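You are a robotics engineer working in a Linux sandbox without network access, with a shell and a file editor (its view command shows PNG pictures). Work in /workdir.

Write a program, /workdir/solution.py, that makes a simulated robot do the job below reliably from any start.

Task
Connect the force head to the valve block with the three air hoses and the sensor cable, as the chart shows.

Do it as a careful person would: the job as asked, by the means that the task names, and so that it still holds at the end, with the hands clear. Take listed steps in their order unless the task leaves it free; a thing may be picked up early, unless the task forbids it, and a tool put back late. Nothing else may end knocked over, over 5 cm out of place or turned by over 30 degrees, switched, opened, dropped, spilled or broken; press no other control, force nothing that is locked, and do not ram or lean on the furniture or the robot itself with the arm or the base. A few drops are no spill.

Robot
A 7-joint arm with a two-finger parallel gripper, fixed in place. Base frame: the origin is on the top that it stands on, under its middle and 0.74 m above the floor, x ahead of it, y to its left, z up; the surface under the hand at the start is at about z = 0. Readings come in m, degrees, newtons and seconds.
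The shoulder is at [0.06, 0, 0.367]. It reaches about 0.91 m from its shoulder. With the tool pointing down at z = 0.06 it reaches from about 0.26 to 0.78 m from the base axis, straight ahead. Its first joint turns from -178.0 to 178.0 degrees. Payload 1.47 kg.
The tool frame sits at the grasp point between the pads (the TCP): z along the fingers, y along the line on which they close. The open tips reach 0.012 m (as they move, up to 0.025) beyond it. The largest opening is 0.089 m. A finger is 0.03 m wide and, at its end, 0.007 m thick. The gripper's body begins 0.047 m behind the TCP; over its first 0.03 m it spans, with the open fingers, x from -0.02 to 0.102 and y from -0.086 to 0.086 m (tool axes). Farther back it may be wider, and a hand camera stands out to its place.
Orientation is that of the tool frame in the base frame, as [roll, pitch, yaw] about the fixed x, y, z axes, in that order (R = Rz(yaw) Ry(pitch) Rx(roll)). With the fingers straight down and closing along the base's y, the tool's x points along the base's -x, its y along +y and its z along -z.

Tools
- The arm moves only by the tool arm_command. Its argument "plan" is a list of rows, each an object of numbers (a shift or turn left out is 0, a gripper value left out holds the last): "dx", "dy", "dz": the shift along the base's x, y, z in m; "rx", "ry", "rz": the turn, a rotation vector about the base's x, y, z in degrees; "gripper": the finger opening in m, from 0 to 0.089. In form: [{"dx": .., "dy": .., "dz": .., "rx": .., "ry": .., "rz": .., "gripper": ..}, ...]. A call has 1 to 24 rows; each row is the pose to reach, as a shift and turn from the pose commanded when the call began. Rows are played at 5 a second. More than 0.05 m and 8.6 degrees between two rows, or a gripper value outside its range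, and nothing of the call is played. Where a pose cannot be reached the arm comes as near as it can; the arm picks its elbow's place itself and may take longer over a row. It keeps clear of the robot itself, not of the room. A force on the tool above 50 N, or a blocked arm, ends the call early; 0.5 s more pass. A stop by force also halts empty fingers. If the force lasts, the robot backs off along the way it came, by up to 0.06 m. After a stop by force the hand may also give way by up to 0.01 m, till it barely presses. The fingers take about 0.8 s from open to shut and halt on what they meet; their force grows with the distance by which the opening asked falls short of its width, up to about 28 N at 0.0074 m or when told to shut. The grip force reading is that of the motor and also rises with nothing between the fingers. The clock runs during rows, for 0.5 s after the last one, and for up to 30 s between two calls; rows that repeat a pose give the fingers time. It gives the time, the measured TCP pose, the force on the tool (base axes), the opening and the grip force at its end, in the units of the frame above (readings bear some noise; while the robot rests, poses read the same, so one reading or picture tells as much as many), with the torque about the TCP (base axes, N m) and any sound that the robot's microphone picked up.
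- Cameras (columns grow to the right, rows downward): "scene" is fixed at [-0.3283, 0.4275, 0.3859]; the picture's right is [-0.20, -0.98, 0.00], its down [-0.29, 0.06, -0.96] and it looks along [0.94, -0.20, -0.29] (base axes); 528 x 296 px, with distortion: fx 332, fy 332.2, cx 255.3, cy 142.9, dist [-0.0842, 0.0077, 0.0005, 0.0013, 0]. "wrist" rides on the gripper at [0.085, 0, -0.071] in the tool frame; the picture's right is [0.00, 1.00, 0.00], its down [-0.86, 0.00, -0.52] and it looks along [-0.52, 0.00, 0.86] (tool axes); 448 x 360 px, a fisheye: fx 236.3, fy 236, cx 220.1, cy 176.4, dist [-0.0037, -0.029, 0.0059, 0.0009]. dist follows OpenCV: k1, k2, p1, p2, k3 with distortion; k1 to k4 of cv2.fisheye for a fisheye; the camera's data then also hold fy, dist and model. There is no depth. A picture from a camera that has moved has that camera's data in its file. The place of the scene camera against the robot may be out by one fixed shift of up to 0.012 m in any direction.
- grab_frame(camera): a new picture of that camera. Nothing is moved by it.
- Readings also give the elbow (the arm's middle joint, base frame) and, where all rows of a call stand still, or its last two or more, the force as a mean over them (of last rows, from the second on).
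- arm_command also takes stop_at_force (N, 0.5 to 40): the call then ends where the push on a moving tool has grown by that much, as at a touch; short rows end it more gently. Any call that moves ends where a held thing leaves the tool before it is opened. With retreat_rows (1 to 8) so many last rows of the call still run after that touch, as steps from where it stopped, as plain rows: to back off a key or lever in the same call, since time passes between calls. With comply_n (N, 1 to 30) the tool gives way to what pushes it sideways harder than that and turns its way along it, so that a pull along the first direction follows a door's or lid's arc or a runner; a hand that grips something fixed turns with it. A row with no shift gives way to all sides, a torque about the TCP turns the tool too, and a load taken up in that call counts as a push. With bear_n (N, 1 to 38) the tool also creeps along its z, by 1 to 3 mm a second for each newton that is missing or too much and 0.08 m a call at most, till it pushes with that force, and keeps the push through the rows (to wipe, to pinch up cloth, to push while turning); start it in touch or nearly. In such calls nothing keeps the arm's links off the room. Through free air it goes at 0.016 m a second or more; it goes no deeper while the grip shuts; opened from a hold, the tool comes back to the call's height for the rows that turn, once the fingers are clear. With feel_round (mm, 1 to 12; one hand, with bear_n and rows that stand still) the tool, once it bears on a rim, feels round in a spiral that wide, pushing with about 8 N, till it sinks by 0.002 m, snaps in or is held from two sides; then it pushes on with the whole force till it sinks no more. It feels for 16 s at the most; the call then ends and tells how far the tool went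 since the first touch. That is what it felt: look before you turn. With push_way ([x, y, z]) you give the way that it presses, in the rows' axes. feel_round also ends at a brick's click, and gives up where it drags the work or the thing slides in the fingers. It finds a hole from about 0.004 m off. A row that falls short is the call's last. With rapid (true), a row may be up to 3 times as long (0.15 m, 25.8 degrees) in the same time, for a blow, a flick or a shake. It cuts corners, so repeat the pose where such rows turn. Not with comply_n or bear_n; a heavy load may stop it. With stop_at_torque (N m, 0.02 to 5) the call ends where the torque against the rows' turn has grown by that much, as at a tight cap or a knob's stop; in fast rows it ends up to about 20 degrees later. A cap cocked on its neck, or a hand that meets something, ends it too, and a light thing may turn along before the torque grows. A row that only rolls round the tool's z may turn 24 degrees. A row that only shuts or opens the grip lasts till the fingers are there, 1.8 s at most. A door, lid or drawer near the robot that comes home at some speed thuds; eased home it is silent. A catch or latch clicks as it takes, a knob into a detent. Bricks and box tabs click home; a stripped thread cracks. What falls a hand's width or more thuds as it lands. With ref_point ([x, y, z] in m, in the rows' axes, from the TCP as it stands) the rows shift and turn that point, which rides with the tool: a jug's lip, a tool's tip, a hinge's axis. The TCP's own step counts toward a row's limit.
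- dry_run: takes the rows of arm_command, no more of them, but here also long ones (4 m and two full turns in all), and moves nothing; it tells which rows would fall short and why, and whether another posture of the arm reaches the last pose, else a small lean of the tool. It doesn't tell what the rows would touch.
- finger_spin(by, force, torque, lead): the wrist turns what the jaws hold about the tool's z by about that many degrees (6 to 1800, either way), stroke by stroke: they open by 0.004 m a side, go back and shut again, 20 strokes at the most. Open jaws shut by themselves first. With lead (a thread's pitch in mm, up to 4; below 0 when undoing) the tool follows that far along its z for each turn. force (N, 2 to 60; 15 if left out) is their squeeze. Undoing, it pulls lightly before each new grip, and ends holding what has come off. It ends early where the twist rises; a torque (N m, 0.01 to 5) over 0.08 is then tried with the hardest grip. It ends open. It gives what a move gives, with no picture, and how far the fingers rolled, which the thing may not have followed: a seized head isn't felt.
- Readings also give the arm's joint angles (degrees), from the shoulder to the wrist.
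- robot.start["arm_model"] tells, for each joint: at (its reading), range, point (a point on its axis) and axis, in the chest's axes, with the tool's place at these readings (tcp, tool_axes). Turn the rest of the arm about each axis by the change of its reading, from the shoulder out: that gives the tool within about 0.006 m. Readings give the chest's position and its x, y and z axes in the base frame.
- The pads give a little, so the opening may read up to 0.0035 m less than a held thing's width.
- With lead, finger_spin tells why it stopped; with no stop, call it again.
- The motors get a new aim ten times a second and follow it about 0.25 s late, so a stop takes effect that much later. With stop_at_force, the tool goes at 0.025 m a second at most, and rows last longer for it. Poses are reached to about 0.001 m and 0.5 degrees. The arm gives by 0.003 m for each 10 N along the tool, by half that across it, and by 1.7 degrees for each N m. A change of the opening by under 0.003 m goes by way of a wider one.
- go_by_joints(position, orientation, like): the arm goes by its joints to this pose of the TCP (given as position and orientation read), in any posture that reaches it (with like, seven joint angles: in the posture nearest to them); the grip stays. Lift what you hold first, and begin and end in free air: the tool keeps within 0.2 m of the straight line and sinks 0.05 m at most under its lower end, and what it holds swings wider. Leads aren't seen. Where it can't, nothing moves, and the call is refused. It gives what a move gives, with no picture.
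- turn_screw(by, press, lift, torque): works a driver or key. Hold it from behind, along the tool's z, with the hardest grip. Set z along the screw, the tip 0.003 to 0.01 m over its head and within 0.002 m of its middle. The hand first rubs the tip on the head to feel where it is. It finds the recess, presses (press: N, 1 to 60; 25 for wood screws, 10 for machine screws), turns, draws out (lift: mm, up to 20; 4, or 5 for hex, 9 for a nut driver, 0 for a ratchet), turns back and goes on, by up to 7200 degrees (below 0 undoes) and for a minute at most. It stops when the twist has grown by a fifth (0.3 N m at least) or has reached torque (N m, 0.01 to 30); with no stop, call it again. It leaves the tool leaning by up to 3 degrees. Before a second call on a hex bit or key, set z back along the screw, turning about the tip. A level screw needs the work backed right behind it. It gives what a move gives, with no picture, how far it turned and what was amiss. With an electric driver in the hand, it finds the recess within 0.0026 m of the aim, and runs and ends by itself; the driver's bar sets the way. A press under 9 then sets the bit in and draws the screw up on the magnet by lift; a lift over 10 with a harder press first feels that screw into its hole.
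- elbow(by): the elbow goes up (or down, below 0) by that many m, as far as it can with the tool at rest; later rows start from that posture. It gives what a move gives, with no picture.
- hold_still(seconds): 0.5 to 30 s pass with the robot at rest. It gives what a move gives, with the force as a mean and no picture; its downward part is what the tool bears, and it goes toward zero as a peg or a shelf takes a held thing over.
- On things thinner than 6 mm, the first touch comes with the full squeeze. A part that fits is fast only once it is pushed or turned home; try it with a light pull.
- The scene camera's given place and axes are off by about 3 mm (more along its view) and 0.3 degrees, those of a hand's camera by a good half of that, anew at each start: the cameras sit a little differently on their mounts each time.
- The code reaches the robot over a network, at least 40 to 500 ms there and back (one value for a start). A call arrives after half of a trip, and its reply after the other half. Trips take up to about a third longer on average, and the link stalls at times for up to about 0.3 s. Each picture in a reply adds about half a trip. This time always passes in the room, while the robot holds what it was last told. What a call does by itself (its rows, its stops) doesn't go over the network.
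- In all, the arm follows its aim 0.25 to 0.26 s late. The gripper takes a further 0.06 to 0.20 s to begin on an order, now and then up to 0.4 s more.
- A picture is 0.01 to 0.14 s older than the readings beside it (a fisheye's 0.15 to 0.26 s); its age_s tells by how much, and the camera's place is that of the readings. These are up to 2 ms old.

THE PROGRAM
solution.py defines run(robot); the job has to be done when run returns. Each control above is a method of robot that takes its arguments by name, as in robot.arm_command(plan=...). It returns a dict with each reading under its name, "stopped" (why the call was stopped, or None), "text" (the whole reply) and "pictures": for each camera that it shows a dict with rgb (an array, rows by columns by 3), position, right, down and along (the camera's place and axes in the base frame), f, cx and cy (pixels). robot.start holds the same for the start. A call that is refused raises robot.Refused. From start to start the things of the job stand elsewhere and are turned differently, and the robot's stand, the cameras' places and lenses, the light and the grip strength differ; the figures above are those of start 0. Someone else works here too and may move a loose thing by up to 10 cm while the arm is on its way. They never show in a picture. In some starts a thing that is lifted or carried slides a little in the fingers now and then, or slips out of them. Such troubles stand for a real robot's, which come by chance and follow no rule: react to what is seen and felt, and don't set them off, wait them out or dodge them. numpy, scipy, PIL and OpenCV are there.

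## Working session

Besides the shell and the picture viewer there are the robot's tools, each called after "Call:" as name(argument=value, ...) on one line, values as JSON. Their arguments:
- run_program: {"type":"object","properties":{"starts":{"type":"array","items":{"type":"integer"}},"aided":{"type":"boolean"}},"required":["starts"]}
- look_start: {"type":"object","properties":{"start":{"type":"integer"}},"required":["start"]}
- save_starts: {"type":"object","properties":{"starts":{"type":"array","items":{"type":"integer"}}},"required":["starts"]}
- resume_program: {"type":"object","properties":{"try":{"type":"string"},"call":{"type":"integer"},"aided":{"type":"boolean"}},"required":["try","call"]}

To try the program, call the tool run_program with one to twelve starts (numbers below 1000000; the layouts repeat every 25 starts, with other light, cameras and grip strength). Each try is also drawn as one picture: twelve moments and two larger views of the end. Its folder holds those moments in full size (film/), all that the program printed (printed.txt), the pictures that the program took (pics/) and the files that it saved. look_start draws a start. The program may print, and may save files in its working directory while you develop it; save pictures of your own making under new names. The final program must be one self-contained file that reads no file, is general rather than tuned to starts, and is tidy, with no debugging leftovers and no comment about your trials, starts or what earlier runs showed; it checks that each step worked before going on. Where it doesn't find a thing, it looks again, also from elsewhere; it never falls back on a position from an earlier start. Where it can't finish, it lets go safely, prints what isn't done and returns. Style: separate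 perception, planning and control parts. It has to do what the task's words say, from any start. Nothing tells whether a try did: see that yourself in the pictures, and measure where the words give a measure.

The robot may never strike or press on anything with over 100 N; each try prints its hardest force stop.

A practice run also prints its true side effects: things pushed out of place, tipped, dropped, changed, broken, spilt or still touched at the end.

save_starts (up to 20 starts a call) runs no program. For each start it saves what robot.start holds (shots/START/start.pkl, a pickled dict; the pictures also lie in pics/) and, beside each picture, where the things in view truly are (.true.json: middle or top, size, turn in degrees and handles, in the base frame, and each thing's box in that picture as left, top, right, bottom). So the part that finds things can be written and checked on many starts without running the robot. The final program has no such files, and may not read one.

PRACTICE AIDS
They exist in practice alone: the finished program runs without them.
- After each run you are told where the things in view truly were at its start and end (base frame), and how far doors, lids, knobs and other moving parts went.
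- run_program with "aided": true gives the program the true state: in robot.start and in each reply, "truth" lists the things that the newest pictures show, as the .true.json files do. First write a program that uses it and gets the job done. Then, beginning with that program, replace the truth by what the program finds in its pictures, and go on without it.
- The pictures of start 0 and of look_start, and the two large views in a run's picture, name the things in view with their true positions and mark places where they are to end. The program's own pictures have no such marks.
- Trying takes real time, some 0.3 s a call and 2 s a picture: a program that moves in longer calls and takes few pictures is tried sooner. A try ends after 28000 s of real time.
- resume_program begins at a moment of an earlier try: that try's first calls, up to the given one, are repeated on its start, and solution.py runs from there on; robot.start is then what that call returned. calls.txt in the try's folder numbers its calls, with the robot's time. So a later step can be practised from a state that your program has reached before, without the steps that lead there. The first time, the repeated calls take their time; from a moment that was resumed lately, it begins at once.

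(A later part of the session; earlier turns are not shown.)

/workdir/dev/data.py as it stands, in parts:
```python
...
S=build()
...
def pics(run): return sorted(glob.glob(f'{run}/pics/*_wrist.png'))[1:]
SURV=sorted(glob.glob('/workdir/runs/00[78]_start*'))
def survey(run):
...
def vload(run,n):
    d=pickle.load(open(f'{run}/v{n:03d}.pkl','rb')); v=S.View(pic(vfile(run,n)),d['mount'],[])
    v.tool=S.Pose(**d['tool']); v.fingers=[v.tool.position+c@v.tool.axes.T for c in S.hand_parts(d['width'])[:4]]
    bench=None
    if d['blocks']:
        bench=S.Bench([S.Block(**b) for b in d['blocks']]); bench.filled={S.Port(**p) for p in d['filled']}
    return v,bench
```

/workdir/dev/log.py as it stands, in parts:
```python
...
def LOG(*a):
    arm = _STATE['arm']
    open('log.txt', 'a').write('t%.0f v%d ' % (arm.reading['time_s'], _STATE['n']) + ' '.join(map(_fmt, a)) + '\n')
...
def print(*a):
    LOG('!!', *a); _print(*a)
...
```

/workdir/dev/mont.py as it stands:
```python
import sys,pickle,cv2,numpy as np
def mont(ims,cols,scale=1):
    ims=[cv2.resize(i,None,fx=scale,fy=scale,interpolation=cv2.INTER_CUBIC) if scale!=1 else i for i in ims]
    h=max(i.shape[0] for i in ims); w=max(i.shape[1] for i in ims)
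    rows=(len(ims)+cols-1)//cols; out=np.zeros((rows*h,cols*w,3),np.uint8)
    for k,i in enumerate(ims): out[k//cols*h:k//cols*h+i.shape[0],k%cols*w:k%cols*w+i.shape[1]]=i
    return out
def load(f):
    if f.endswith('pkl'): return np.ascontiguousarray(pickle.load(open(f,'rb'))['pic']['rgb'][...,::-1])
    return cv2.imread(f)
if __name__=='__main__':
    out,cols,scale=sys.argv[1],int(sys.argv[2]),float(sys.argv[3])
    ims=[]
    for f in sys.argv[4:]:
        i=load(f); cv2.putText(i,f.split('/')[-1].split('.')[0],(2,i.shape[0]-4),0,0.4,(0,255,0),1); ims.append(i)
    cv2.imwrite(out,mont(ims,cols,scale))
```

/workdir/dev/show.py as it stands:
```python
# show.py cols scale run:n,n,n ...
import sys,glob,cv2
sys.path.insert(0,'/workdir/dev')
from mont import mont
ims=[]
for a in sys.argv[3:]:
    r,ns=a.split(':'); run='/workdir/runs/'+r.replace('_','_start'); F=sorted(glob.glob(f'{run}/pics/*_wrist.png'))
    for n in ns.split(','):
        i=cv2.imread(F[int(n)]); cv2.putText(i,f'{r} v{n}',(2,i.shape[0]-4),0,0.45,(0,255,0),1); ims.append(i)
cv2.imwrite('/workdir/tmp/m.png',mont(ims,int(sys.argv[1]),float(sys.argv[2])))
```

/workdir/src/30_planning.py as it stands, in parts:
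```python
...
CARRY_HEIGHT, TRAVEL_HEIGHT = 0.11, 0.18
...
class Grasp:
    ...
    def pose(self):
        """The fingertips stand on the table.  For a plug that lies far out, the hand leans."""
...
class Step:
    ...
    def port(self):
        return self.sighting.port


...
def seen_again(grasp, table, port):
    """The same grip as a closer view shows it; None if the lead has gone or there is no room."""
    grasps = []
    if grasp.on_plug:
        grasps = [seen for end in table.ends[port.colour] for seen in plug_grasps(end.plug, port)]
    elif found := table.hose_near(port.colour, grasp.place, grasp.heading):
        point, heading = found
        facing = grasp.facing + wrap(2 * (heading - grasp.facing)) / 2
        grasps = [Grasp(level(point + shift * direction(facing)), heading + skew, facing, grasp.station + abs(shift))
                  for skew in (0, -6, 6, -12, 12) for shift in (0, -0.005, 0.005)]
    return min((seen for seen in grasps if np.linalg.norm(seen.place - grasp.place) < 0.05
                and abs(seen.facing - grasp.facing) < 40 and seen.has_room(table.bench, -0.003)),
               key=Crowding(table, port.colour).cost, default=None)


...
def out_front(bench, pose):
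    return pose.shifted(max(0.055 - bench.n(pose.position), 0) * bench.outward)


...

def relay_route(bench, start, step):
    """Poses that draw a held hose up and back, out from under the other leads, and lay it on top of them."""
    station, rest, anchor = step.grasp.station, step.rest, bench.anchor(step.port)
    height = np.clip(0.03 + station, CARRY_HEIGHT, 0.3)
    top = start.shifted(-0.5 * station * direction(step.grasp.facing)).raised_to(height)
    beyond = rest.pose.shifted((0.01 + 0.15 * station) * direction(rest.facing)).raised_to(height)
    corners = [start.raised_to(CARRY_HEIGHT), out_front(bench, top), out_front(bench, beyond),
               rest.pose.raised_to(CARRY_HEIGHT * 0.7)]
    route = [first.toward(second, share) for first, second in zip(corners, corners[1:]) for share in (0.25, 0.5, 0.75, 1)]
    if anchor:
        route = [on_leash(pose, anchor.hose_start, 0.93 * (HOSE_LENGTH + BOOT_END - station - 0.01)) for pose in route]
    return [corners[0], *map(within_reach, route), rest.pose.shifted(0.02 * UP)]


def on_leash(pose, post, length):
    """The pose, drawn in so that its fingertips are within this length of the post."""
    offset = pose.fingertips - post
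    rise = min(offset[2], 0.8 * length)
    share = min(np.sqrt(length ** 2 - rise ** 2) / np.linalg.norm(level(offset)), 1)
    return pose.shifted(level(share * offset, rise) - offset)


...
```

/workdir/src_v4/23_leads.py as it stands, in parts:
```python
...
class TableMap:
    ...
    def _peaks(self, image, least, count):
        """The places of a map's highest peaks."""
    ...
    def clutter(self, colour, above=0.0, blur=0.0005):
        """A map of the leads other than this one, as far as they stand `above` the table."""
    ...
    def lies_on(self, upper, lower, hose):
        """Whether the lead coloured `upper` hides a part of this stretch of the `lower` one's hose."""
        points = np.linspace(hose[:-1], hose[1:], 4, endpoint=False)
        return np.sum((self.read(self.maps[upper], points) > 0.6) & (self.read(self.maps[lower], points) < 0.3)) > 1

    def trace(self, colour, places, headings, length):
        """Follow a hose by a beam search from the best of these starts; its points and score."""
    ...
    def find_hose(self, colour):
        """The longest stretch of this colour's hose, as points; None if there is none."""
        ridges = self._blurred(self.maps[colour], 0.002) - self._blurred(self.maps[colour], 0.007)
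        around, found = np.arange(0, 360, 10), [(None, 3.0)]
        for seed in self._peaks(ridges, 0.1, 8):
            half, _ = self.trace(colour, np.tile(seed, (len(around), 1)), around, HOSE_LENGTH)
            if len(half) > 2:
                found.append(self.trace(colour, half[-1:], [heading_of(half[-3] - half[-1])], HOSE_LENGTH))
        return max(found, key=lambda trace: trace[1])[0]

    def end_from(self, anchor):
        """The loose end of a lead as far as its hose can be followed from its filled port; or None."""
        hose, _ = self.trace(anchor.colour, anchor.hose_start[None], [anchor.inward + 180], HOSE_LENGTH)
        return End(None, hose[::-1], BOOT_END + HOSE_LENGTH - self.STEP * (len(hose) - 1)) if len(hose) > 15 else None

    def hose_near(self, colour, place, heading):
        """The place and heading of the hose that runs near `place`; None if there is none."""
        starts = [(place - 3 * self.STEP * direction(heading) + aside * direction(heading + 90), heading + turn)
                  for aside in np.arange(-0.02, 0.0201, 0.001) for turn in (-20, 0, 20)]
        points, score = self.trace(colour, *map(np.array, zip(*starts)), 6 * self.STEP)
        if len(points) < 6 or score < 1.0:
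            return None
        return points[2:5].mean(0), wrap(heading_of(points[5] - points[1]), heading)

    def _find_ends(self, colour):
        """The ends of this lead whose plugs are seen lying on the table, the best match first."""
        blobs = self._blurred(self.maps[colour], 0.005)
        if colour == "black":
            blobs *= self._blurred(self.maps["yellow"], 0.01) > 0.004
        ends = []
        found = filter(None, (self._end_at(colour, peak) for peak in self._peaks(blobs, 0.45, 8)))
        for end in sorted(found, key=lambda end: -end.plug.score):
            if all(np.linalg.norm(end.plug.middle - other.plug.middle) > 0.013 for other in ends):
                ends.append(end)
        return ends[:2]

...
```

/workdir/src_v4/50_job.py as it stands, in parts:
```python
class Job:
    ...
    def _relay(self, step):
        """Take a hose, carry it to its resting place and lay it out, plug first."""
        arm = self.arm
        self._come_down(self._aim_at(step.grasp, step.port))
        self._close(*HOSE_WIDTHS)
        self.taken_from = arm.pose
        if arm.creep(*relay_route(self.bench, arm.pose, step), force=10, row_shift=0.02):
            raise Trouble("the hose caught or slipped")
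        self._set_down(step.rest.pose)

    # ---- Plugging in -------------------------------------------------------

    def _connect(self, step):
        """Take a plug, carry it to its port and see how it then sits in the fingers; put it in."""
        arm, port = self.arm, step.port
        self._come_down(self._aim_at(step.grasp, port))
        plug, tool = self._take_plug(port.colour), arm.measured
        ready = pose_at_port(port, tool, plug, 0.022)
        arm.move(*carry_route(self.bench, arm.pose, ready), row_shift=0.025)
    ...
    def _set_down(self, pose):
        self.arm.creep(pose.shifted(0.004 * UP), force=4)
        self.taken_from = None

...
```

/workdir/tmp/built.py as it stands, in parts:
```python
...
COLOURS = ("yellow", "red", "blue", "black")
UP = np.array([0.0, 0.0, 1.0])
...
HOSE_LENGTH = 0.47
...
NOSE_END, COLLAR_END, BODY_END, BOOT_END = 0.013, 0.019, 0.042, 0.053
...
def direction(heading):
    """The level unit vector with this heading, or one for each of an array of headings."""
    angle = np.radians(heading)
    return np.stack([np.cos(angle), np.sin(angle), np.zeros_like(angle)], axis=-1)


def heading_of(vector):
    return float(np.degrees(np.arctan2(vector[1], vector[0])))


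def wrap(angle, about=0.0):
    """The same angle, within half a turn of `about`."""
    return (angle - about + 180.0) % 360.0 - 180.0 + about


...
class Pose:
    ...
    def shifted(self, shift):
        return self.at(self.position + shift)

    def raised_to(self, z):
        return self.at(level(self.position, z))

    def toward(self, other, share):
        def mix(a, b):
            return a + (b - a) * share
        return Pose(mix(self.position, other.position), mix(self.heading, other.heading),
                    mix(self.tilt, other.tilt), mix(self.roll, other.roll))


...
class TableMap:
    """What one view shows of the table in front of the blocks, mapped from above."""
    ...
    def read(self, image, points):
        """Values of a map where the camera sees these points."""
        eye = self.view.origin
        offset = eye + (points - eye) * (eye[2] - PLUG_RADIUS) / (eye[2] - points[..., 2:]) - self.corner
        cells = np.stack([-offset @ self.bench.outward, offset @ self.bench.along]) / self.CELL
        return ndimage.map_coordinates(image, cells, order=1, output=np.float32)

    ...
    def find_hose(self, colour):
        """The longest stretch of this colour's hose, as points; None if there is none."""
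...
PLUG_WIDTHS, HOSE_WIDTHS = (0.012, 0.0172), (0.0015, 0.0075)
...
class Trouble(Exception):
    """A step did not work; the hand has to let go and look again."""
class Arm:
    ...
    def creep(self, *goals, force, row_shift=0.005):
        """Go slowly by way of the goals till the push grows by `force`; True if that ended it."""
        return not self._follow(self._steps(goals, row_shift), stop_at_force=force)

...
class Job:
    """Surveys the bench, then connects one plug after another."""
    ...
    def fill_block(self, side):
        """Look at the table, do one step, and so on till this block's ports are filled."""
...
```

View /workdir/tmp/m1.png

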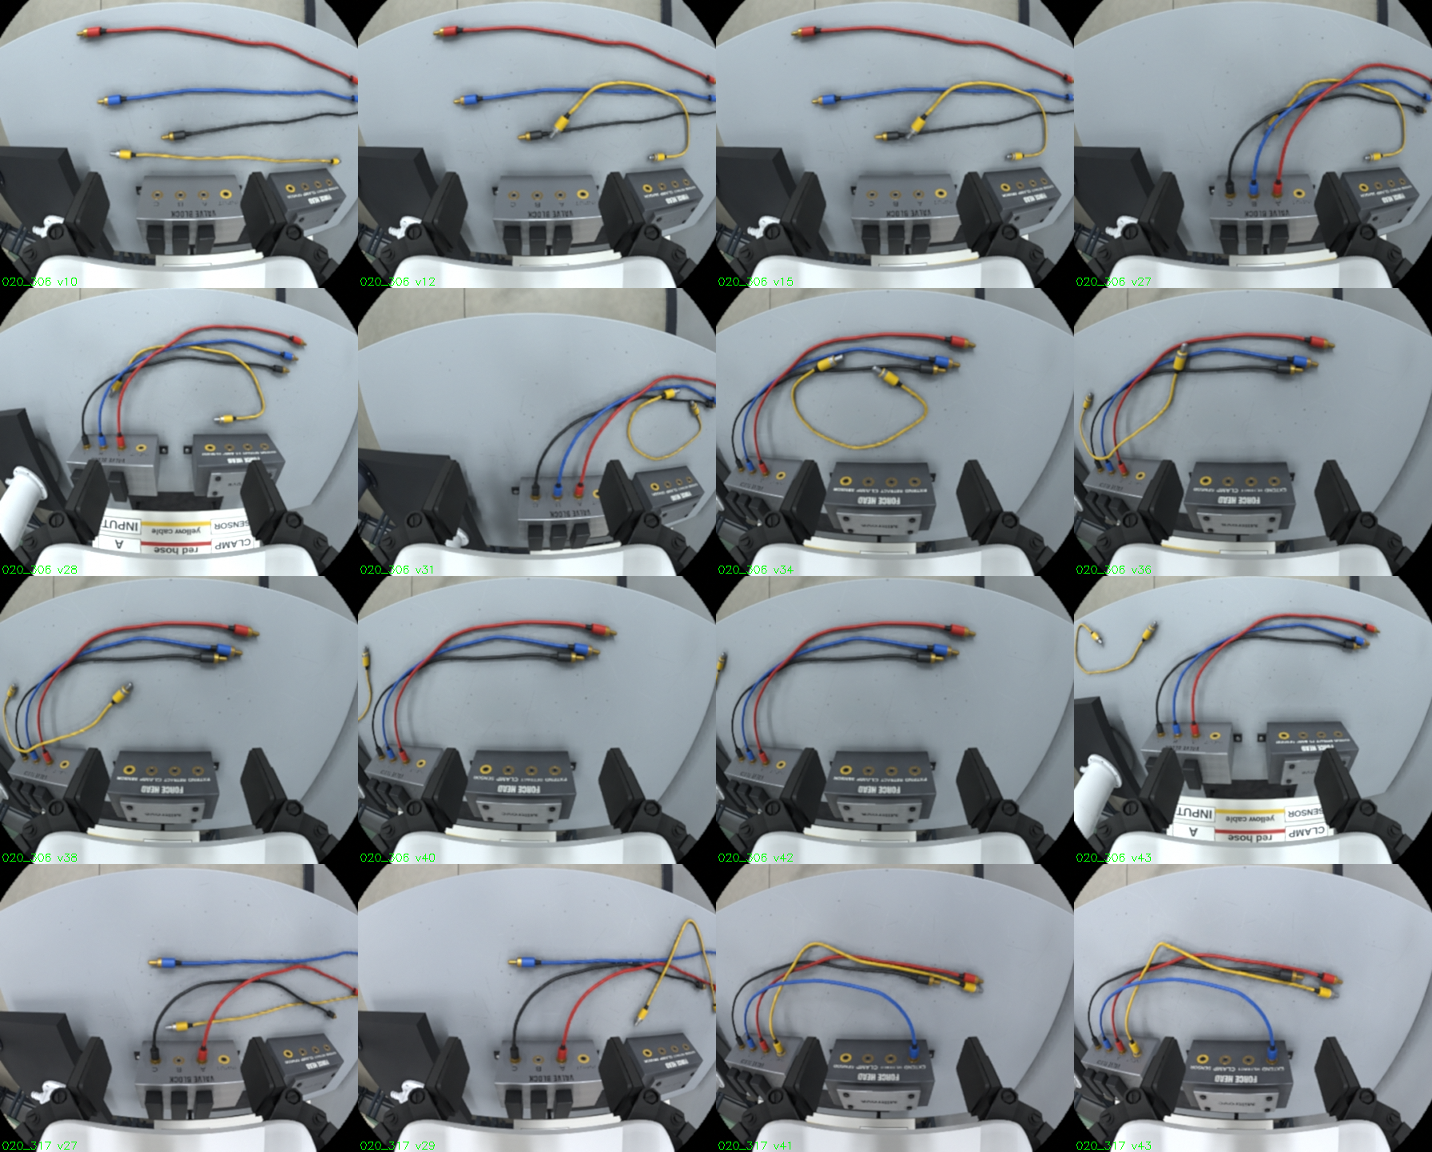

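View /workdir/tmp/m.png

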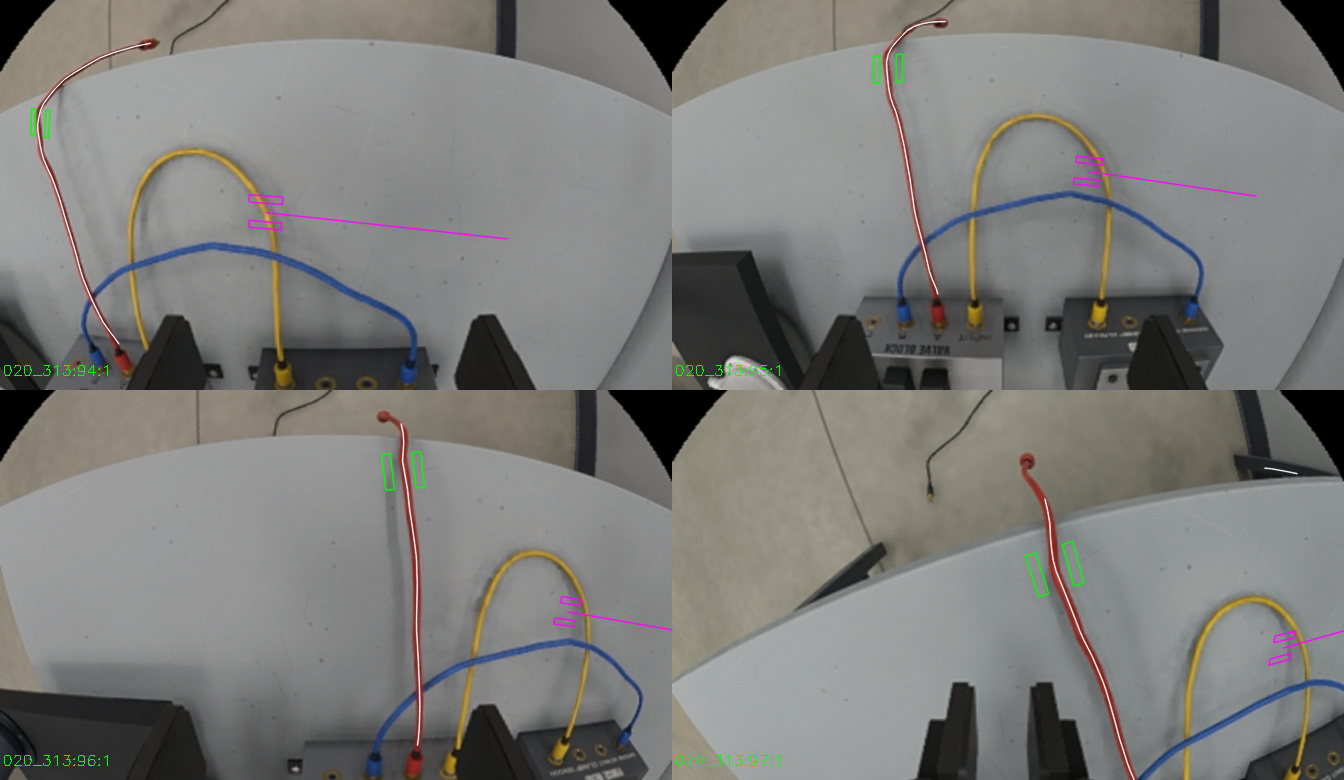

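```bash
cd /workdir && cat dev/data.py | head -60; cat > dev/t_black.py <<'EOF'
from data import *
for a in sys.argv[1:]:
    r,ns=a.split(':')
    for n in ns.split(','):
        v,bench=vload('/workdir/runs/'+r.replace('_','_start'),int(n)); M=S.TableMap(v,bench)
        out=[]
        for c in S.COLOURS:
            h=M.find_hose(c)
            if h is None: out.append('%s none'%c); continue
            val=M.read(M.maps[c],h)
            out.append('%s n%d med%.2f p75 %.2f ends%d'%(c,len(h),np.median(val),np.percentile(val,75),len(M.ends[c])))
        print(r,n,' | '.join(out))
EOF
python dev/t_black.py 020_313:10,15,16,17,19,20,21,41,42,43,45,46,47,53,54,55 020_306:10,27,28,31,34 020_317:10,27,29 020_301:10 020_302:10 020_303:10 020_304:10 020_305:10 020_307:10 020_312:10 020_314:10 020_316:10 017_208:10 017_215:10 017_211:10
```

```text
import glob,json,cv2,numpy as np,sys,os,types,re,pickle
sys.path.insert(0,os.path.dirname(__file__))
from mont import mont
np.set_printoptions(precision=4,suppress=True,linewidth=170)
def build():
    src=''.join(open(f).read() for f in sorted(glob.glob('/workdir/src/*.py')))
    open('/workdir/tmp/built.py','w').write(src)
    m=types.ModuleType('S'); sys.modules['S']=m; m.DEBUG=[]; m.LOG=lambda *a:None; exec(compile(src,'/workdir/tmp/built.py','exec'),m.__dict__); return m
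S=build()
def pic(f):
    d=json.load(open(f[:-4]+'.json')); d['rgb']=cv2.imread(f)[...,::-1]; return d
def pics(run): return sorted(glob.glob(f'{run}/pics/*_wrist.png'))[1:]
SURV=sorted(glob.glob('/workdir/runs/00[78]_start*'))
def survey(run):
    c=run+'/cal.pkl'
    F=pics(run)
    if not os.path.exists(c):
        V=[view(f) for f in F[:6]]
        b,m,n=S.calibrate(V,S.find_blocks(V[0])); pickle.dump(([(x.centre,x.inward) for x in b],m),open(c,'wb'))
    b,m=pickle.load(open(c,'rb'))
    return [S.Block(*x) for x in b],m,F
def u8(x,g=150):
    x=np.clip(x*g,0,255).astype(np.uint8)
    return np.ascontiguousarray(x[...,::-1] if x.ndim==3 else np.dstack([x]*3))
def truth(start):
    return json.load(open(f'/workdir/shots/{start}/pics/000_scene.true.json'))['things']
def toolpose(v):
    """tool position/axes from a view's given camera"""
    l=np.radians(S.CAMERA_LEAN)
    C=np.array([[0,1,0],[-np.cos(l),0,-np.sin(l)],[-np.sin(l),0,np.cos(l)]]).T
    A=v.given_axes@C.T
    return v.given_origin-A@S.CAMERA_IN_TOOL,A
def handparts(v,w):
    p,A=toolpose(v); return [p+c@A.T for c in S.hand_parts(w)[:4]]
def drawplug(im,v,p,sc=1,col=(0,255,0)):
    a,b=(v.project(np.array([p.tip,p.point(0.053)]))+.5)*sc-.5
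    cv2.line(im,tuple((a*16).astype(int)),tuple((b*16).astype(int)),col,1,cv2.LINE_AA,4); cv2.circle(im,tuple((a*16).astype(int)),32,col,1,cv2.LINE_AA,4)

def view(f,m=np.zeros(6),w=0.089):
    v=S.View(pic(f),m,[]); v.fingers=handparts(v,w); return v
def drawpath(im,v,P,sc=1,col=(0,255,255)):
    cv2.polylines(im,[(((v.project(P)+.5)*sc-.5)*16).astype(np.int32)],False,col,1,cv2.LINE_AA,4)
def vfile(run,n): return sorted(glob.glob(f'{run}/pics/*_wrist.png'))[n]
def vload(run,n):
    d=pickle.load(open(f'{run}/v{n:03d}.pkl','rb')); v=S.View(pic(vfile(run,n)),d['mount'],[])
    v.tool=S.Pose(**d['tool']); v.fingers=[v.tool.position+c@v.tool.axes.T for c in S.hand_parts(d['width'])[:4]]
    bench=None
    if d['blocks']:
        bench=S.Bench([S.Block(**b) for b in d['blocks']]); bench.filled={S.Port(**p) for p in d['filled']}
    return v,bench
020_313 10 yellow n60 med0.73 p75 0.80 ends2 | red n60 med0.85 p75 0.86 ends2 | blue n60 med0.89 p75 0.91 ends2 | black n60 med0.96 p75 0.99 ends2
020_313 15 yellow n60 med0.74 p75 0.80 ends2 | red n57 med0.84 p75 0.86 ends2 | blue n60 med0.90 p75 0.92 ends2 | black none
020_313 16 yellow n60 med0.69 p75 0.73 ends2 | red n60 med0.77 p75 0.78 ends2 | blue n60 med0.87 p75 0.90 ends2 | black none
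020_313 17 yellow n60 med0.76 p75 0.79 ends1 | red n60 med0.80 p75 0.81 ends1 | blue n57 med0.91 p75 0.95 ends1 | black none
020_313 19 yellow n60 med0.75 p75 0.80 ends2 | red n59 med0.84 p75 0.86 ends1 | blue n60 med0.90 p75 0.91 ends2 | black none
020_313 20 yellow n60 med0.71 p75 0.73 ends2 | red n60 med0.79 p75 0.82 ends2 | blue n60 med0.85 p75 0.88 ends2 | black none
020_313 21 yellow n60 med0.75 p75 0.78 ends2 | red n60 med0.80 p75 0.82 ends2 | blue n57 med0.88 p75 0.93 ends1 | black n38 med0.43 p75 0.58 ends0
020_313 41 yellow n60 med0.76 p75 0.85 ends1 | red n47 med0.87 p75 0.90 ends0 | blue n53 med0.95 p75 0.98 ends0 | black none
020_313 42 yellow n60 med0.74 p75 0.78 ends1 | red n60 med0.81 p75 0.83 ends1 | blue n60 med0.88 p75 0.92 ends1 | black none
020_313 43 yellow n55 med0.79 p75 0.81 ends0 | red n60 med0.82 p75 0.83 ends1 | blue n60 med0.85 p75 0.94 ends1 | black n44 med0.38 p75 0.56 ends0
020_313 45 yellow n60 med0.76 p75 0.85 ends1 | red n47 med0.87 p75 0.89 ends0 | blue n54 med0.95 p75 0.98 ends0 | black none
020_313 46 yellow n60 med0.75 p75 0.78 ends1 | red n60 med0.81 p75 0.83 ends1 | blue n60 med0.88 p75 0.91 ends1 | black none
020_313 47 yellow n55 med0.81 p75 0.83 ends0 | red n60 med0.81 p75 0.83 ends1 | blue n60 med0.88 p75 0.95 ends1 | black n49 med0.38 p75 0.64 ends0
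020_313 53 yellow n60 med0.75 p75 0.84 ends1 | red n46 med0.86 p75 0.89 ends0 | blue n54 med0.95 p75 0.97 ends0 | black none
020_313 54 yellow n60 med0.73 p75 0.77 ends1 | red n60 med0.81 p75 0.83 ends1 | blue n60 med0.88 p75 0.92 ends1 | black none
020_313 55 yellow n55 med0.80 p75 0.83 ends0 | red n60 med0.80 p75 0.83 ends1 | blue n60 med0.84 p75 0.93 ends1 | black n47 med0.37 p75 0.63 ends0
020_306 10 yellow n60 med0.65 p75 0.68 ends2 | red n60 med0.78 p75 0.80 ends1 | blue n60 med0.90 p75 0.92 ends2 | black n59 med0.88 p75 0.94 ends1
020_306 27 yellow n60 med0.70 p75 0.78 ends1 | red n55 med0.81 p75 0.84 ends0 | blue n60 med0.91 p75 0.96 ends1 | black n60 med0.95 p75 0.98 ends1
020_306 28 yellow n59 med0.67 p75 0.77 ends2 | red n60 med0.76 p75 0.80 ends1 | blue n60 med0.84 p75 0.88 ends1 | black n60 med0.84 p75 0.93 ends1
020_306 31 yellow n56 med0.62 p75 0.66 ends1 | red n54 med0.80 p75 0.82 ends0 | blue n60 med0.90 p75 0.93 ends0 | black n60 med0.82 p75 0.95 ends1
020_306 34 yellow n60 med0.72 p75 0.77 ends2 | red n60 med0.80 p75 0.81 ends1 | blue n60 med0.85 p75 0.92 ends1 | black n60 med0.90 p75 0.96 ends2
020_317 10 yellow n60 med0.63 p75 0.68 ends1 | red n60 med0.80 p75 0.83 ends2 | blue n54 med0.90 p75 0.93 ends1 | black n60 med0.94 p75 0.98 ends1
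020_317 27 yellow n60 med0.61 p75 0.66 ends1 | red n60 med0.82 p75 0.86 ends1 | blue n55 med0.89 p75 0.92 ends1 | black n60 med0.95 p75 0.98 ends1
020_317 29 yellow n60 med0.56 p75 0.70 ends1 | red n60 med0.82 p75 0.85 ends0 | blue n55 med0.90 p75 0.94 ends1 | black n60 med0.95 p75 0.98 ends1
020_301 10 yellow n60 med0.79 p75 0.84 ends1 | red n59 med0.83 p75 0.85 ends1 | blue n60 med0.96 p75 0.98 ends2 | black n60 med0.99 p75 1.00 ends2
020_302 10 yellow n60 med0.76 p75 0.78 ends2 | red n58 med0.86 p75 0.87 ends1 | blue n55 med0.96 p75 0.98 ends1 | black n60 med0.98 p75 1.00 ends2
020_303 10 yellow n59 med0.81 p75 0.85 ends1 | red n60 med0.89 p75 0.91 ends2 | blue n54 med0.99 p75 0.99 ends1 | black n56 med1.00 p75 1.00 ends1
020_304 10 yellow n60 med0.77 p75 0.82 ends2 | red n60 med0.83 p75 0.85 ends2 | blue n60 med0.93 p75 0.97 ends1 | black n60 med0.99 p75 1.00 ends2
020_305 10 yellow n60 med0.70 p75 0.73 ends2 | red n60 med0.82 p75 0.84 ends2 | blue n53 med0.94 p75 0.97 ends1 | black n59 med0.96 p75 0.99 ends1
020_307 10 yellow n60 med0.80 p75 0.83 ends2 | red n60 med0.87 p75 0.88 ends1 | blue n60 med0.97 p75 0.99 ends2 | black n60 med0.99 p75 1.00 ends2
020_312 10 yellow n60 med0.66 p75 0.71 ends2 | red n60 med0.81 p75 0.84 ends2 | blue n60 med0.92 p75 0.95 ends2 | black n60 med0.96 p75 0.98 ends1
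020_314 10 yellow n60 med0.74 p75 0.76 ends1 | red n60 med0.84 p75 0.86 ends2 | blue n60 med0.97 p75 0.99 ends2 | black n60 med1.00 p75 1.00 ends1
020_316 10 yellow n60 med0.66 p75 0.70 ends2 | red n60 med0.82 p75 0.84 ends2 | blue n60 med0.92 p75 0.95 ends1 | black n60 med0.96 p75 0.99 ends2
017_208 10 yellow n60 med0.79 p75 0.83 ends2 | red n53 med0.86 p75 0.88 ends1 | blue n58 med0.99 p75 1.00 ends1 | black n60 med1.00 p75 1.00 ends2
017_215 10 yellow n60 med0.71 p75 0.80 ends1 | red n60 med0.81 p75 0.82 ends2 | blue n59 med0.92 p75 0.93 ends1 | black n60 med0.98 p75 0.99 ends1
017_211 10 yellow n60 med0.57 p75 0.64 ends1 | red n59 med0.79 p75 0.82 ends1 | blue n60 med0.90 p75 0.94 ends1 | black n60 med0.90 p75 0.95 ends2
```

```bash
cd /workdir && python - <<'EOF'
p='src/23_leads.py'; s=open(p).read()
old=s[s.index('        around, found = np.arange(0, 360, 10), [(None, 3.0)]'):s.index('    def end_from')]
new='''        around, found = np.arange(0, 360, 10), [(None, 3.0)]
        deeper_than_shadow = 0.62 if colour == "black" else 0.4
        for seed in self._peaks(ridges, 0.1, 8):
            half, _ = self.trace(colour, np.tile(seed, (len(around), 1)), around, HOSE_LENGTH)
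            if len(half) > 2:
                hose, score = self.trace(colour, half[-1:], [heading_of(half[-3] - half[-1])], HOSE_LENGTH)
                if np.median(self.read(self.maps[colour], hose)) > deeper_than_shadow:
                    found.append((hose, score))
        return max(found, key=lambda trace: trace[1])[0]

'''
s=s.replace(old,new)
old=s[s.index('        starts = [(place - 3 * self.STEP'):s.index('    def _find_ends')]
new='''        for reach, turns in ((0.02, (-20, 0, 20)), (0.055, (-35, -15, 0, 15, 35))):
            starts = [(place - 3 * self.STEP * direction(heading + turn) + aside * direction(heading + 90), heading + turn)
                      for aside in np.arange(-reach, reach, 0.001) for turn in turns]
            points, score = self.trace(colour, *map(np.array, zip(*starts)), 6 * self.STEP)
            if len(points) >= 6 and score > 1.0:
                return points[2:5].mean(0), wrap(heading_of(points[5] - points[1]), heading)
        return None

'''
s=s.replace(old,new); open(p,'w').write(s)

p='src/30_planning.py'; s=open(p).read()
s=s.replace('np.linalg.norm(seen.place - grasp.place) < 0.05\n','np.linalg.norm(seen.place - grasp.place) < 0.06\n')
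old=s[s.index('def relay_route'):s.index('def on_leash')]
new='''def is_buried(grasp, sighting):
    """Whether another lead lies on, or arches over, the stretch between a grip and its plug."""
    table, colour, end = sighting.table, sighting.port.colour, sighting.end
    hose = end.hose[:round((grasp.station - end.station) / TableMap.STEP) + 1]
    return (table.read(table.clutter(colour, above=0.02, blur=0.004), np.vstack([end.middle, hose])).max() > 0.2
            or any(table.lies_on(other, colour, hose) for other in COLOURS if other != colour))


def relay_route(bench, start, step, high):
    """Poses that carry a held hose to above its resting place.

    The `high` way draws it up and back, out from under the other leads, and lays it on top
    of them.  Half of a lead with two loose ends stays on the table, or it would curl up.
    """
    station, rest, anchor = step.grasp.station, step.rest, bench.anchor(step.port)
    behind = HOSE_LENGTH + BOOT_END - station
    height = max(min(0.03 + station, 0.3 if anchor else 0.025 + 0.5 * behind) * high, CARRY_HEIGHT)
    back = 0.5 * station if high and (anchor or is_buried(step.grasp, step.sighting)) else 0.0
    top = start.shifted(-back * direction(step.grasp.facing)).raised_to(height)
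    beyond = rest.pose.shifted(0.2 * height * direction(rest.facing)).raised_to(height)
    corners = [start.raised_to(CARRY_HEIGHT), out_front(bench, top), out_front(bench, beyond),
               rest.pose.raised_to(CARRY_HEIGHT * 0.7)]
    route = [first.toward(second, share) for first, second in zip(corners, corners[1:]) for share in (0.25, 0.5, 0.75, 1)]
    if anchor:
        route = [on_leash(pose, anchor.hose_start, 0.86 * (behind - 0.01)) for pose in route]
    return [corners[0], *map(within_reach, route), rest.pose.shifted(0.02 * UP)]


'''
s=s.replace(old,new); open(p,'w').write(s)

p='src/50_job.py'; s=open(p).read()
old=s[s.index('        if arm.creep(*relay_route'):s.index('    # ---- Plugging in')]
new='''        for high in (True, False):
            caught = arm.creep(*relay_route(self.bench, arm.pose, step, high), force=10, row_shift=0.02)
            LOG('carried', high, caught, arm.pose, arm.force, arm.width, is_buried(step.grasp, step.sighting))
            if arm.width < HOSE_WIDTHS[0]:
                raise Trouble("the hose slipped out")
            if not caught:
                return self._set_down(step.rest.pose)
        raise Trouble("the hose caught on something")

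'''
s=s.replace(old,new); open(p,'w').write(s)
EOF
grep -h -B12 "held thing left" runs/020_*/replies.txt | grep "width\|---\|held" | head -20;  python dev/drift.py 020_317 400 470 | cut -c1-220; cat dev/res.py
```

```text
width: 0.0
stopped in row 10: the held thing left the tool; the commanded pose is now the measured one
width: 0.0
stopped in row 8: the held thing left the tool; the commanded pose is now the measured one
width: 0.0
stopped in row 10: the held thing left the tool; the commanded pose is now the measured one
width: 0.0
stopped in row 7: the held thing left the tool; the commanded pose is now the measured one
width: 0.0
stopped in row 9: the held thing left the tool; the commanded pose is now the measured one
width: 0.0
stopped in row 8: the held thing left the tool; the commanded pose is now the measured one
  400 0.700 0.339 0.029 h4 None {F8}                       d(  1.7  -1.1  -0.5) dh -0.3 r -0.1 t  7.2 f[0.4, 0.9, 0.7] w0.0241 
  401 0.700 0.339 0.029 h4 None {}                         d(  1.4  -0.7  -0.4) dh -0.2 r -0.1 t  7.2 f[0.6, 0.9, -0.3] w0.0241 
  404 0.700 0.339 0.029 h4 0.0 {}                          d(  1.4  -0.7  -0.4) dh -0.2 r -0.1 t  7.2 f[0.1, 1.0, 0.2] w0.0147 
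  408 0.673 0.166 0.110 h-90 None {}                       d( -1.9  -1.0   0.7) dh  0.0 r  0.2 t  7.4 f[0.1, -0.3, 0.1] w0.0147 
  409 0.673 0.166 0.076 h-90 None {}                       d( -1.9  -1.2   2.2) dh  0.2 r  0.2 t  7.4 f[-0.1, 1.1, -1.1] w0.0147 
  411 0.673 0.151 0.076 h-91 None {}                       d(  0.3  -0.8   2.0) dh  0.3 r  0.2 t  7.5 f[-0.3, -0.5, -0.7] w0.0147 
  414 0.673 0.096 0.076 h-91 None {F12}                    d( -0.1  37.8   0.3) dh  0.7 r  0.1 t  7.2 f[2.0, 1.6, -1.9] w0.0147 stopped in row 13: FORCE/line
  418 0.673 0.079 0.076 h-90 None {F29}                    d( -0.8  49.7   1.3) dh  0.9 r  0.4 t  5.5 f[0.0, 1.2, 0.1] w0.0147 heard: snap stopped in row 16: FORCE/line
  420 0.673 0.147 0.076 h-89 None {F7}                     d( -0.6 -18.1   1.1) dh -0.2 r  0.3 t  5.8 f[-1.3, -0.5, 0.7] w0.0147 stopped in row 9: FORCE/line
  422 0.673 0.129 0.076 h-89 0.024 {}                      d( -0.7  -0.2   1.0) dh -0.2 r  0.5 t  5.3 f[0.0, 0.2, -0.6] w0.0237 
  424 0.673 0.129 0.160 h-89 None {}                       d( -0.9   1.8   0.1) dh -0.1 r  0.5 t  5.3 f[-1.4, 0.5, -0.6] w0.0237 
  426 0.634 0.276 0.220 h-90 0.089 {}                      d( -1.7   0.2   2.9) dh -0.0 r  0.3 t -0.3 f[0.5, 0.1, -0.7] w0.0886 
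  434 0.519 0.303 0.150 h-16 0.018 {}                      d(  0.0  -0.5  -3.1) dh  0.1 r -0.1 t  0.1 f[-0.3, -1.0, 0.2] w0.0177 
  440 0.513 0.304 0.050 h-14 None {}                       d(  1.6   0.8  -2.8) dh  0.5 r -0.3 t -0.1 f[0.8, -0.6, -0.3] w0.0177 
  441 0.513 0.304 0.030 h-14 None {F5}                     d(  1.8   1.7  -0.6) dh  0.5 r -0.2 t -0.0 f[0.0, 0.3, -0.7] w0.0177 
  443 0.513 0.304 0.021 h-14 None {F3}                     d(  1.2   1.1   4.4) dh  0.5 r -0.2 t -0.0 f[-0.1, 0.5, 0.9] w0.0177 stopped in row 5: FORCE/line
  444 0.513 0.304 0.026 h-14 None {}                       d(  1.8   0.0   0.4) dh  0.5 r -0.2 t -0.1 f[-0.1, -0.1, -1.0] w0.0177 
  445 0.513 0.304 0.026 h-14 0.0 {}                        d(  1.7   0.1   0.3) dh  0.2 r  0.1 t -0.0 f[-1.0, -0.1, 0.5] w0.0044 
  457 0.470 0.248 0.244 h-14 None {F10}                    d(-63.5  17.4  -8.8) dh  0.2 r -0.6 t  0.2 f[0.6, -3.4, -4.8] w0.0044 stopped in row 17: FORCE/line
  468 0.513 0.304 0.110 h-14 None {F10}                    d( -0.1  -4.0  -4.4) dh  0.2 r  0.1 t  0.1 f[-0.8, 0.4, -0.4] w0.0044 
# res.py run:view [body.py] -> solution.py that goes on from the state at that view; prints the call number
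import sys,pickle,glob,os,numpy as np
r,n=sys.argv[1].split(':'); n=int(n); run='/workdir/runs/'+r.replace('_','_start')
d=pickle.load(open(f'{run}/v{n:03d}.pkl','rb'))
def lit(x): return 'np.array(%r)'%x.tolist() if isinstance(x,np.ndarray) else repr(float(x)) if isinstance(x,np.floating) else repr(x)
src=''.join(open(f).read() for f in sorted(glob.glob('/workdir/src/*.py')))+open('/workdir/dev/log.py').read()
src+=f'''
def _survey(self):
    self.arm.mount = {lit(d['mount'])}
    self.arm.pose = Pose(np.zeros(3), {lit(d['tool']['heading'])}); self.arm.pose = self.arm.measured
    self.bench = Bench([{', '.join('Block(%s, %s)'%(lit(b['centre']),lit(b['inward'])) for b in d['blocks'])}])
    self.ports = ports_of(self.bench, {{'yellow':[0,3],'red':[1,2],'blue':[2,0],'black':[3,1]}})
    self.bench.filled = {{p for p in self.ports if (p.colour, p.side) in {[(p['colour'],p['side']) for p in d['filled']]}}}
Job.survey = _survey
'''
if len(sys.argv)>2: src+=open(sys.argv[2]).read()
open('/workdir/solution.py','w').write(src)
L=[l for l in open(run+'/calls.txt') if 'grab_frame' in l]
print('resume at call',int(L[n-1].split()[0])-1,L[n-1])
```

```bash
cd /workdir && cat > tmp/body.py <<'EOF'
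def _ca(self):
    self.ports = [p for p in self.ports if p.colour != 'black']
    self.fill_block(1)
Job.connect_all = _ca
EOF
python dev/res.py 020_313:94 tmp/body.py
```

```text
resume at call 331 332 757.8 s grab_frame
```

Call:
resume_program(try="020_start313", call=331)

```text
start 313: the program ran to its end; ended at 939 s after 72 calls; force stops 0; side effects: al black hose a on the floor; al black hose b on the floor; picture: runs/021_start313/film.png
truly, at the start (base frame, m): red air hose middle [0.404, 0.287, 0.006]; red coupling middle [0.655, 0.345, 0.007], turned 84.0 degrees; red coupling middle [0.159, 0.206, 0.008], turned -158.0 degrees; blue air hose middle [0.395, 0.278, 0.005]; blue coupling middle [0.623, 0.372, 0.008], turned -55.0 degrees; blue coupling middle [0.146, 0.292, 0.007], turned 74.0 degrees; yellow sensor cable middle [0.581, 0.151, 0.003]; yellow connector middle [0.836, 0.12, 0.007], turned 86.0 degrees; yellow connector middle [0.326, 0.181, 0.007], turned 88.0 degrees; black air hose middle [0.492, 0.155, 0.005]; black coupling middle [0.745, 0.191, 0.007], turned 114.0 degrees; black coupling middle [0.235, 0.161, 0.007], turned 76.0 degrees
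truly, at the end (base frame, m): red air hose middle [0.475, 0.246, 0.049]; red coupling middle [0.588, 0.117, 0.055], turned 3.0 degrees; red coupling middle [0.361, 0.121, 0.055], turned -1.0 degrees; blue air hose middle [0.497, 0.218, 0.047]; blue coupling middle [0.672, 0.117, 0.055], turned 2.0 degrees; blue coupling middle [0.32, 0.118, 0.054], turned -145.0 degrees; yellow sensor cable middle [0.477, 0.249, 0.027]; yellow connector middle [0.547, 0.117, 0.055], turned -179.0 degrees; yellow connector middle [0.403, 0.117, 0.055], turned 61.0 degrees
Done: all four leads are connected as the chart shows.
```

```bash
cd /workdir; grep -v option runs/021_start313/log.txt | cut -c1-200; python dev/drift.py 021_313 | cut -c1-200 | grep "F10\|F4\|heard"; python dev/show.py 4 0.8 021_313:1,2,3,4,5,6,7,8,9,10,11,12
```

```text
t783 v6 plan red 1 G(0.289 0.389 t0 h-107 st0.267 f73 r0) G(0.535 0.271 t0 h-186 st0.267 f-6 r0)
t787 v7 seen G(0.330 0.374 t0 h-82 st0.267 f98 r0) 2.70 [44.70 14.30 14.30 132.60 -6.30 33.70 -9.30]
t792 v8 seen G(0.329 0.374 t0 h-84 st0.267 f96 r0) 2.70 [37.50 16.00 16.50 130.20 -7.90 34.80 -37.70]
t798 v8 down 0.30 0.0000 [-0.10 0.0000 0.10]
t801 v8 grip [0.33 0.37 0.0250] 0.0054
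t811 v8 carried True True 0.309 0.297 0.215 h-84 [1.30 -2.50 -4.70] 0.0054 False
t829 v8 carried False False 0.535 0.271 0.045 h-186 [-1.00 -0.60 0.80] 0.0060 False
t844 v10 plan red 1 G(0.356 0.391 t0 h-117 st0.275 f63 r0) G(0.524 0.279 t0 h-180 st0.275 f0 r0)
t847 v11 seen G(0.384 0.376 t0 h-93 st0.275 f87 r0) 2.75 [38.00 20.30 14.60 123.50 -8.50 37.20 -4.60]
t850 v12 seen G(0.390 0.376 t0 h-100 st0.275 f80 r0) 2.75 [31.60 21.60 17.80 122.30 -11.00 37.50 -29.70]
t854 v13 seen G(0.387 0.376 t0 h-103 st0.275 f77 r0) 2.75 [32.40 22.20 16.50 121.20 -10.40 37.80 -24.20]
t861 v13 down 0.20 0.0000 [0.10 -0.20 0.20]
t864 v13 grip [0.39 0.38 0.0262] 0.0018
t875 v13 carried True True 0.345 0.276 0.235 h-103 [-0.20 -3.30 -6.10] 0.0018 False
t892 v13 carried False False 0.524 0.279 0.045 h-180 [0.10 -0.30 0.30] 0.0018 False
t902 v14 plan red 1 G(0.655 0.395 t7 h3 st0.035 f3 r0) None
t907 v15 seen G(0.656 0.395 t7 h3 st0.035 f3 r0) 0.0700 [25.30 57.70 16.70 62.00 -21.30 57.10 -138.50]
t914 v15 down 0.16 7.00 [-0.10 0.30 0.40]
t916 v16 astride 2.51 0 0.52
t919 v16 grip [0.66 0.40 0.0270] 0.0155
t925 v17 held [-0.53 -0.13 0.16] 0 0.0399 0.50 0.0155 [22.40 39.70 -3.50 105.20 -7.20 37.60 -64.80]
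t930 v17 felt 11.26 [0.76 -11.26 -1.18]
t934 v17 pushed 0.0205 True [1.07 -20.55 -1.10] 4.80
t939 v17 !! Done: all four leads are connected as the chart shows.
  811 0.419 0.248 0.249 h-129 None {F10}                   d(-110.7  44.1 -39.7) dh 44.6 r -0.4 t -0.4 f[1.3, -2.5, -4.7] w0.0054 stopped in row 13: FORCE/line
  825 0.516 0.266 0.110 h-173 None {F10}                   d( -0.7  -5.4  -4.7) dh -0.1 r -0.1 t  0.2 f[-0.2, 0.0, 0.2] w0.006 
  829 0.535 0.271 0.045 h-186 None {F10}                   d( -1.9  -5.3  -5.3) dh  0.1 r  0.1 t  0.1 f[-1.0, -0.6, 0.8] w0.006 
  830 0.535 0.271 0.029 h-186 None {F4}                    d( -0.4  -5.1   0.3) dh  0.1 r  0.1 t  0.1 f[-1.0, -0.8, 1.7] w0.006 stopped in row 4: FORCE/line
  875 0.436 0.243 0.244 h-141 None {F10}                   d(-92.9  27.7 -14.8) dh 37.9 r -0.4 t -0.2 f[-0.2, -3.3, -6.1] w0.0018 stopped in row 15: FORCE/line
  889 0.524 0.267 0.102 h-180 None {F10}                   d( -2.2  -3.7  -3.0) dh  0.3 r  0.0 t  0.1 f[-0.3, 0.4, -0.2] w0.0018 
  892 0.524 0.279 0.045 h-180 None {F10}                   d( -1.6  -4.0  -3.5) dh  0.2 r -0.0 t  0.1 f[0.1, -0.3, 0.3] w0.0018 
  894 0.524 0.279 0.029 h-180 None {F4}                    d( -1.7  -4.3  -4.0) dh  0.3 r  0.0 t  0.1 f[0.0, -0.1, -0.3] w0.0018 
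  901 0.594 0.316 0.220 h-90 0.089 {}                      d( -2.4  -4.8  -4.1) dh -0.2 r  0.3 t  0.1 f[0.1, -0.6, -0.6] w0.0889 heard: thud
  934 0.588 0.078 0.074 h-89 None {F29}                    d(  0.1  44.7   0.7) dh  0.4 r  0.5 t  4.8 f[0.9, 0.9, -0.4] w0.0155 heard: snap stopped in row 18: FORCE/line
```

View /workdir/runs/021_start313/film.png

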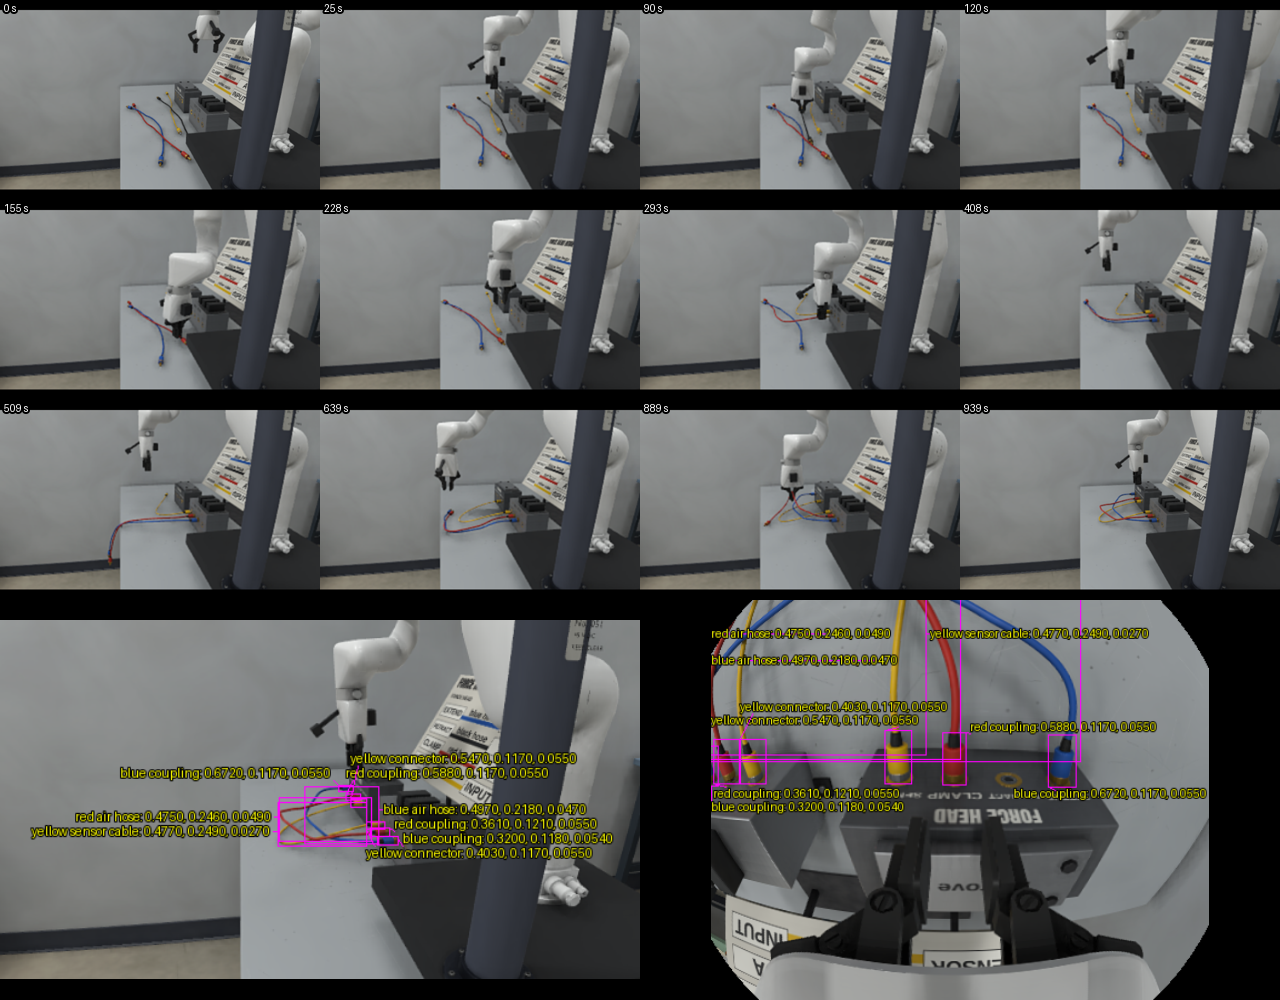

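```bash
cd /workdir && sed -i 's/rise = min(offset\[2\], 0.8 \* length)/rise = min(offset[2], 0.55 * length)/' src/30_planning.py && sed -i 's/step, high), force=10, row_shift=0.02)/step, high), force=8, row_shift=0.02)/' src/50_job.py && grep -n "rise = \|force=8, row" src/*.py; grep -c "thud" runs/020_*/replies.txt; grep -c "pop" runs/020_*/replies.txt; sh dev/mk.sh
```

```text
src/30_planning.py:387:    rise = min(offset[2], 0.55 * length)
src/50_job.py:170:            caught = arm.creep(*relay_route(self.bench, arm.pose, step, high), force=8, row_shift=0.02)
runs/020_start301/replies.txt:0
runs/020_start302/replies.txt:0
runs/020_start303/replies.txt:0
runs/020_start304/replies.txt:1
runs/020_start305/replies.txt:0
runs/020_start306/replies.txt:1
runs/020_start307/replies.txt:0
runs/020_start312/replies.txt:0
runs/020_start313/replies.txt:1
runs/020_start314/replies.txt:0
runs/020_start316/replies.txt:0
runs/020_start317/replies.txt:0
runs/020_start301/replies.txt:0
runs/020_start302/replies.txt:0
runs/020_start303/replies.txt:0
runs/020_start304/replies.txt:0
runs/020_start305/replies.txt:0
runs/020_start306/replies.txt:0
runs/020_start307/replies.txt:0
runs/020_start312/replies.txt:1
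runs/020_start313/replies.txt:0
runs/020_start314/replies.txt:0
runs/020_start316/replies.txt:0
runs/020_start317/replies.txt:0
```

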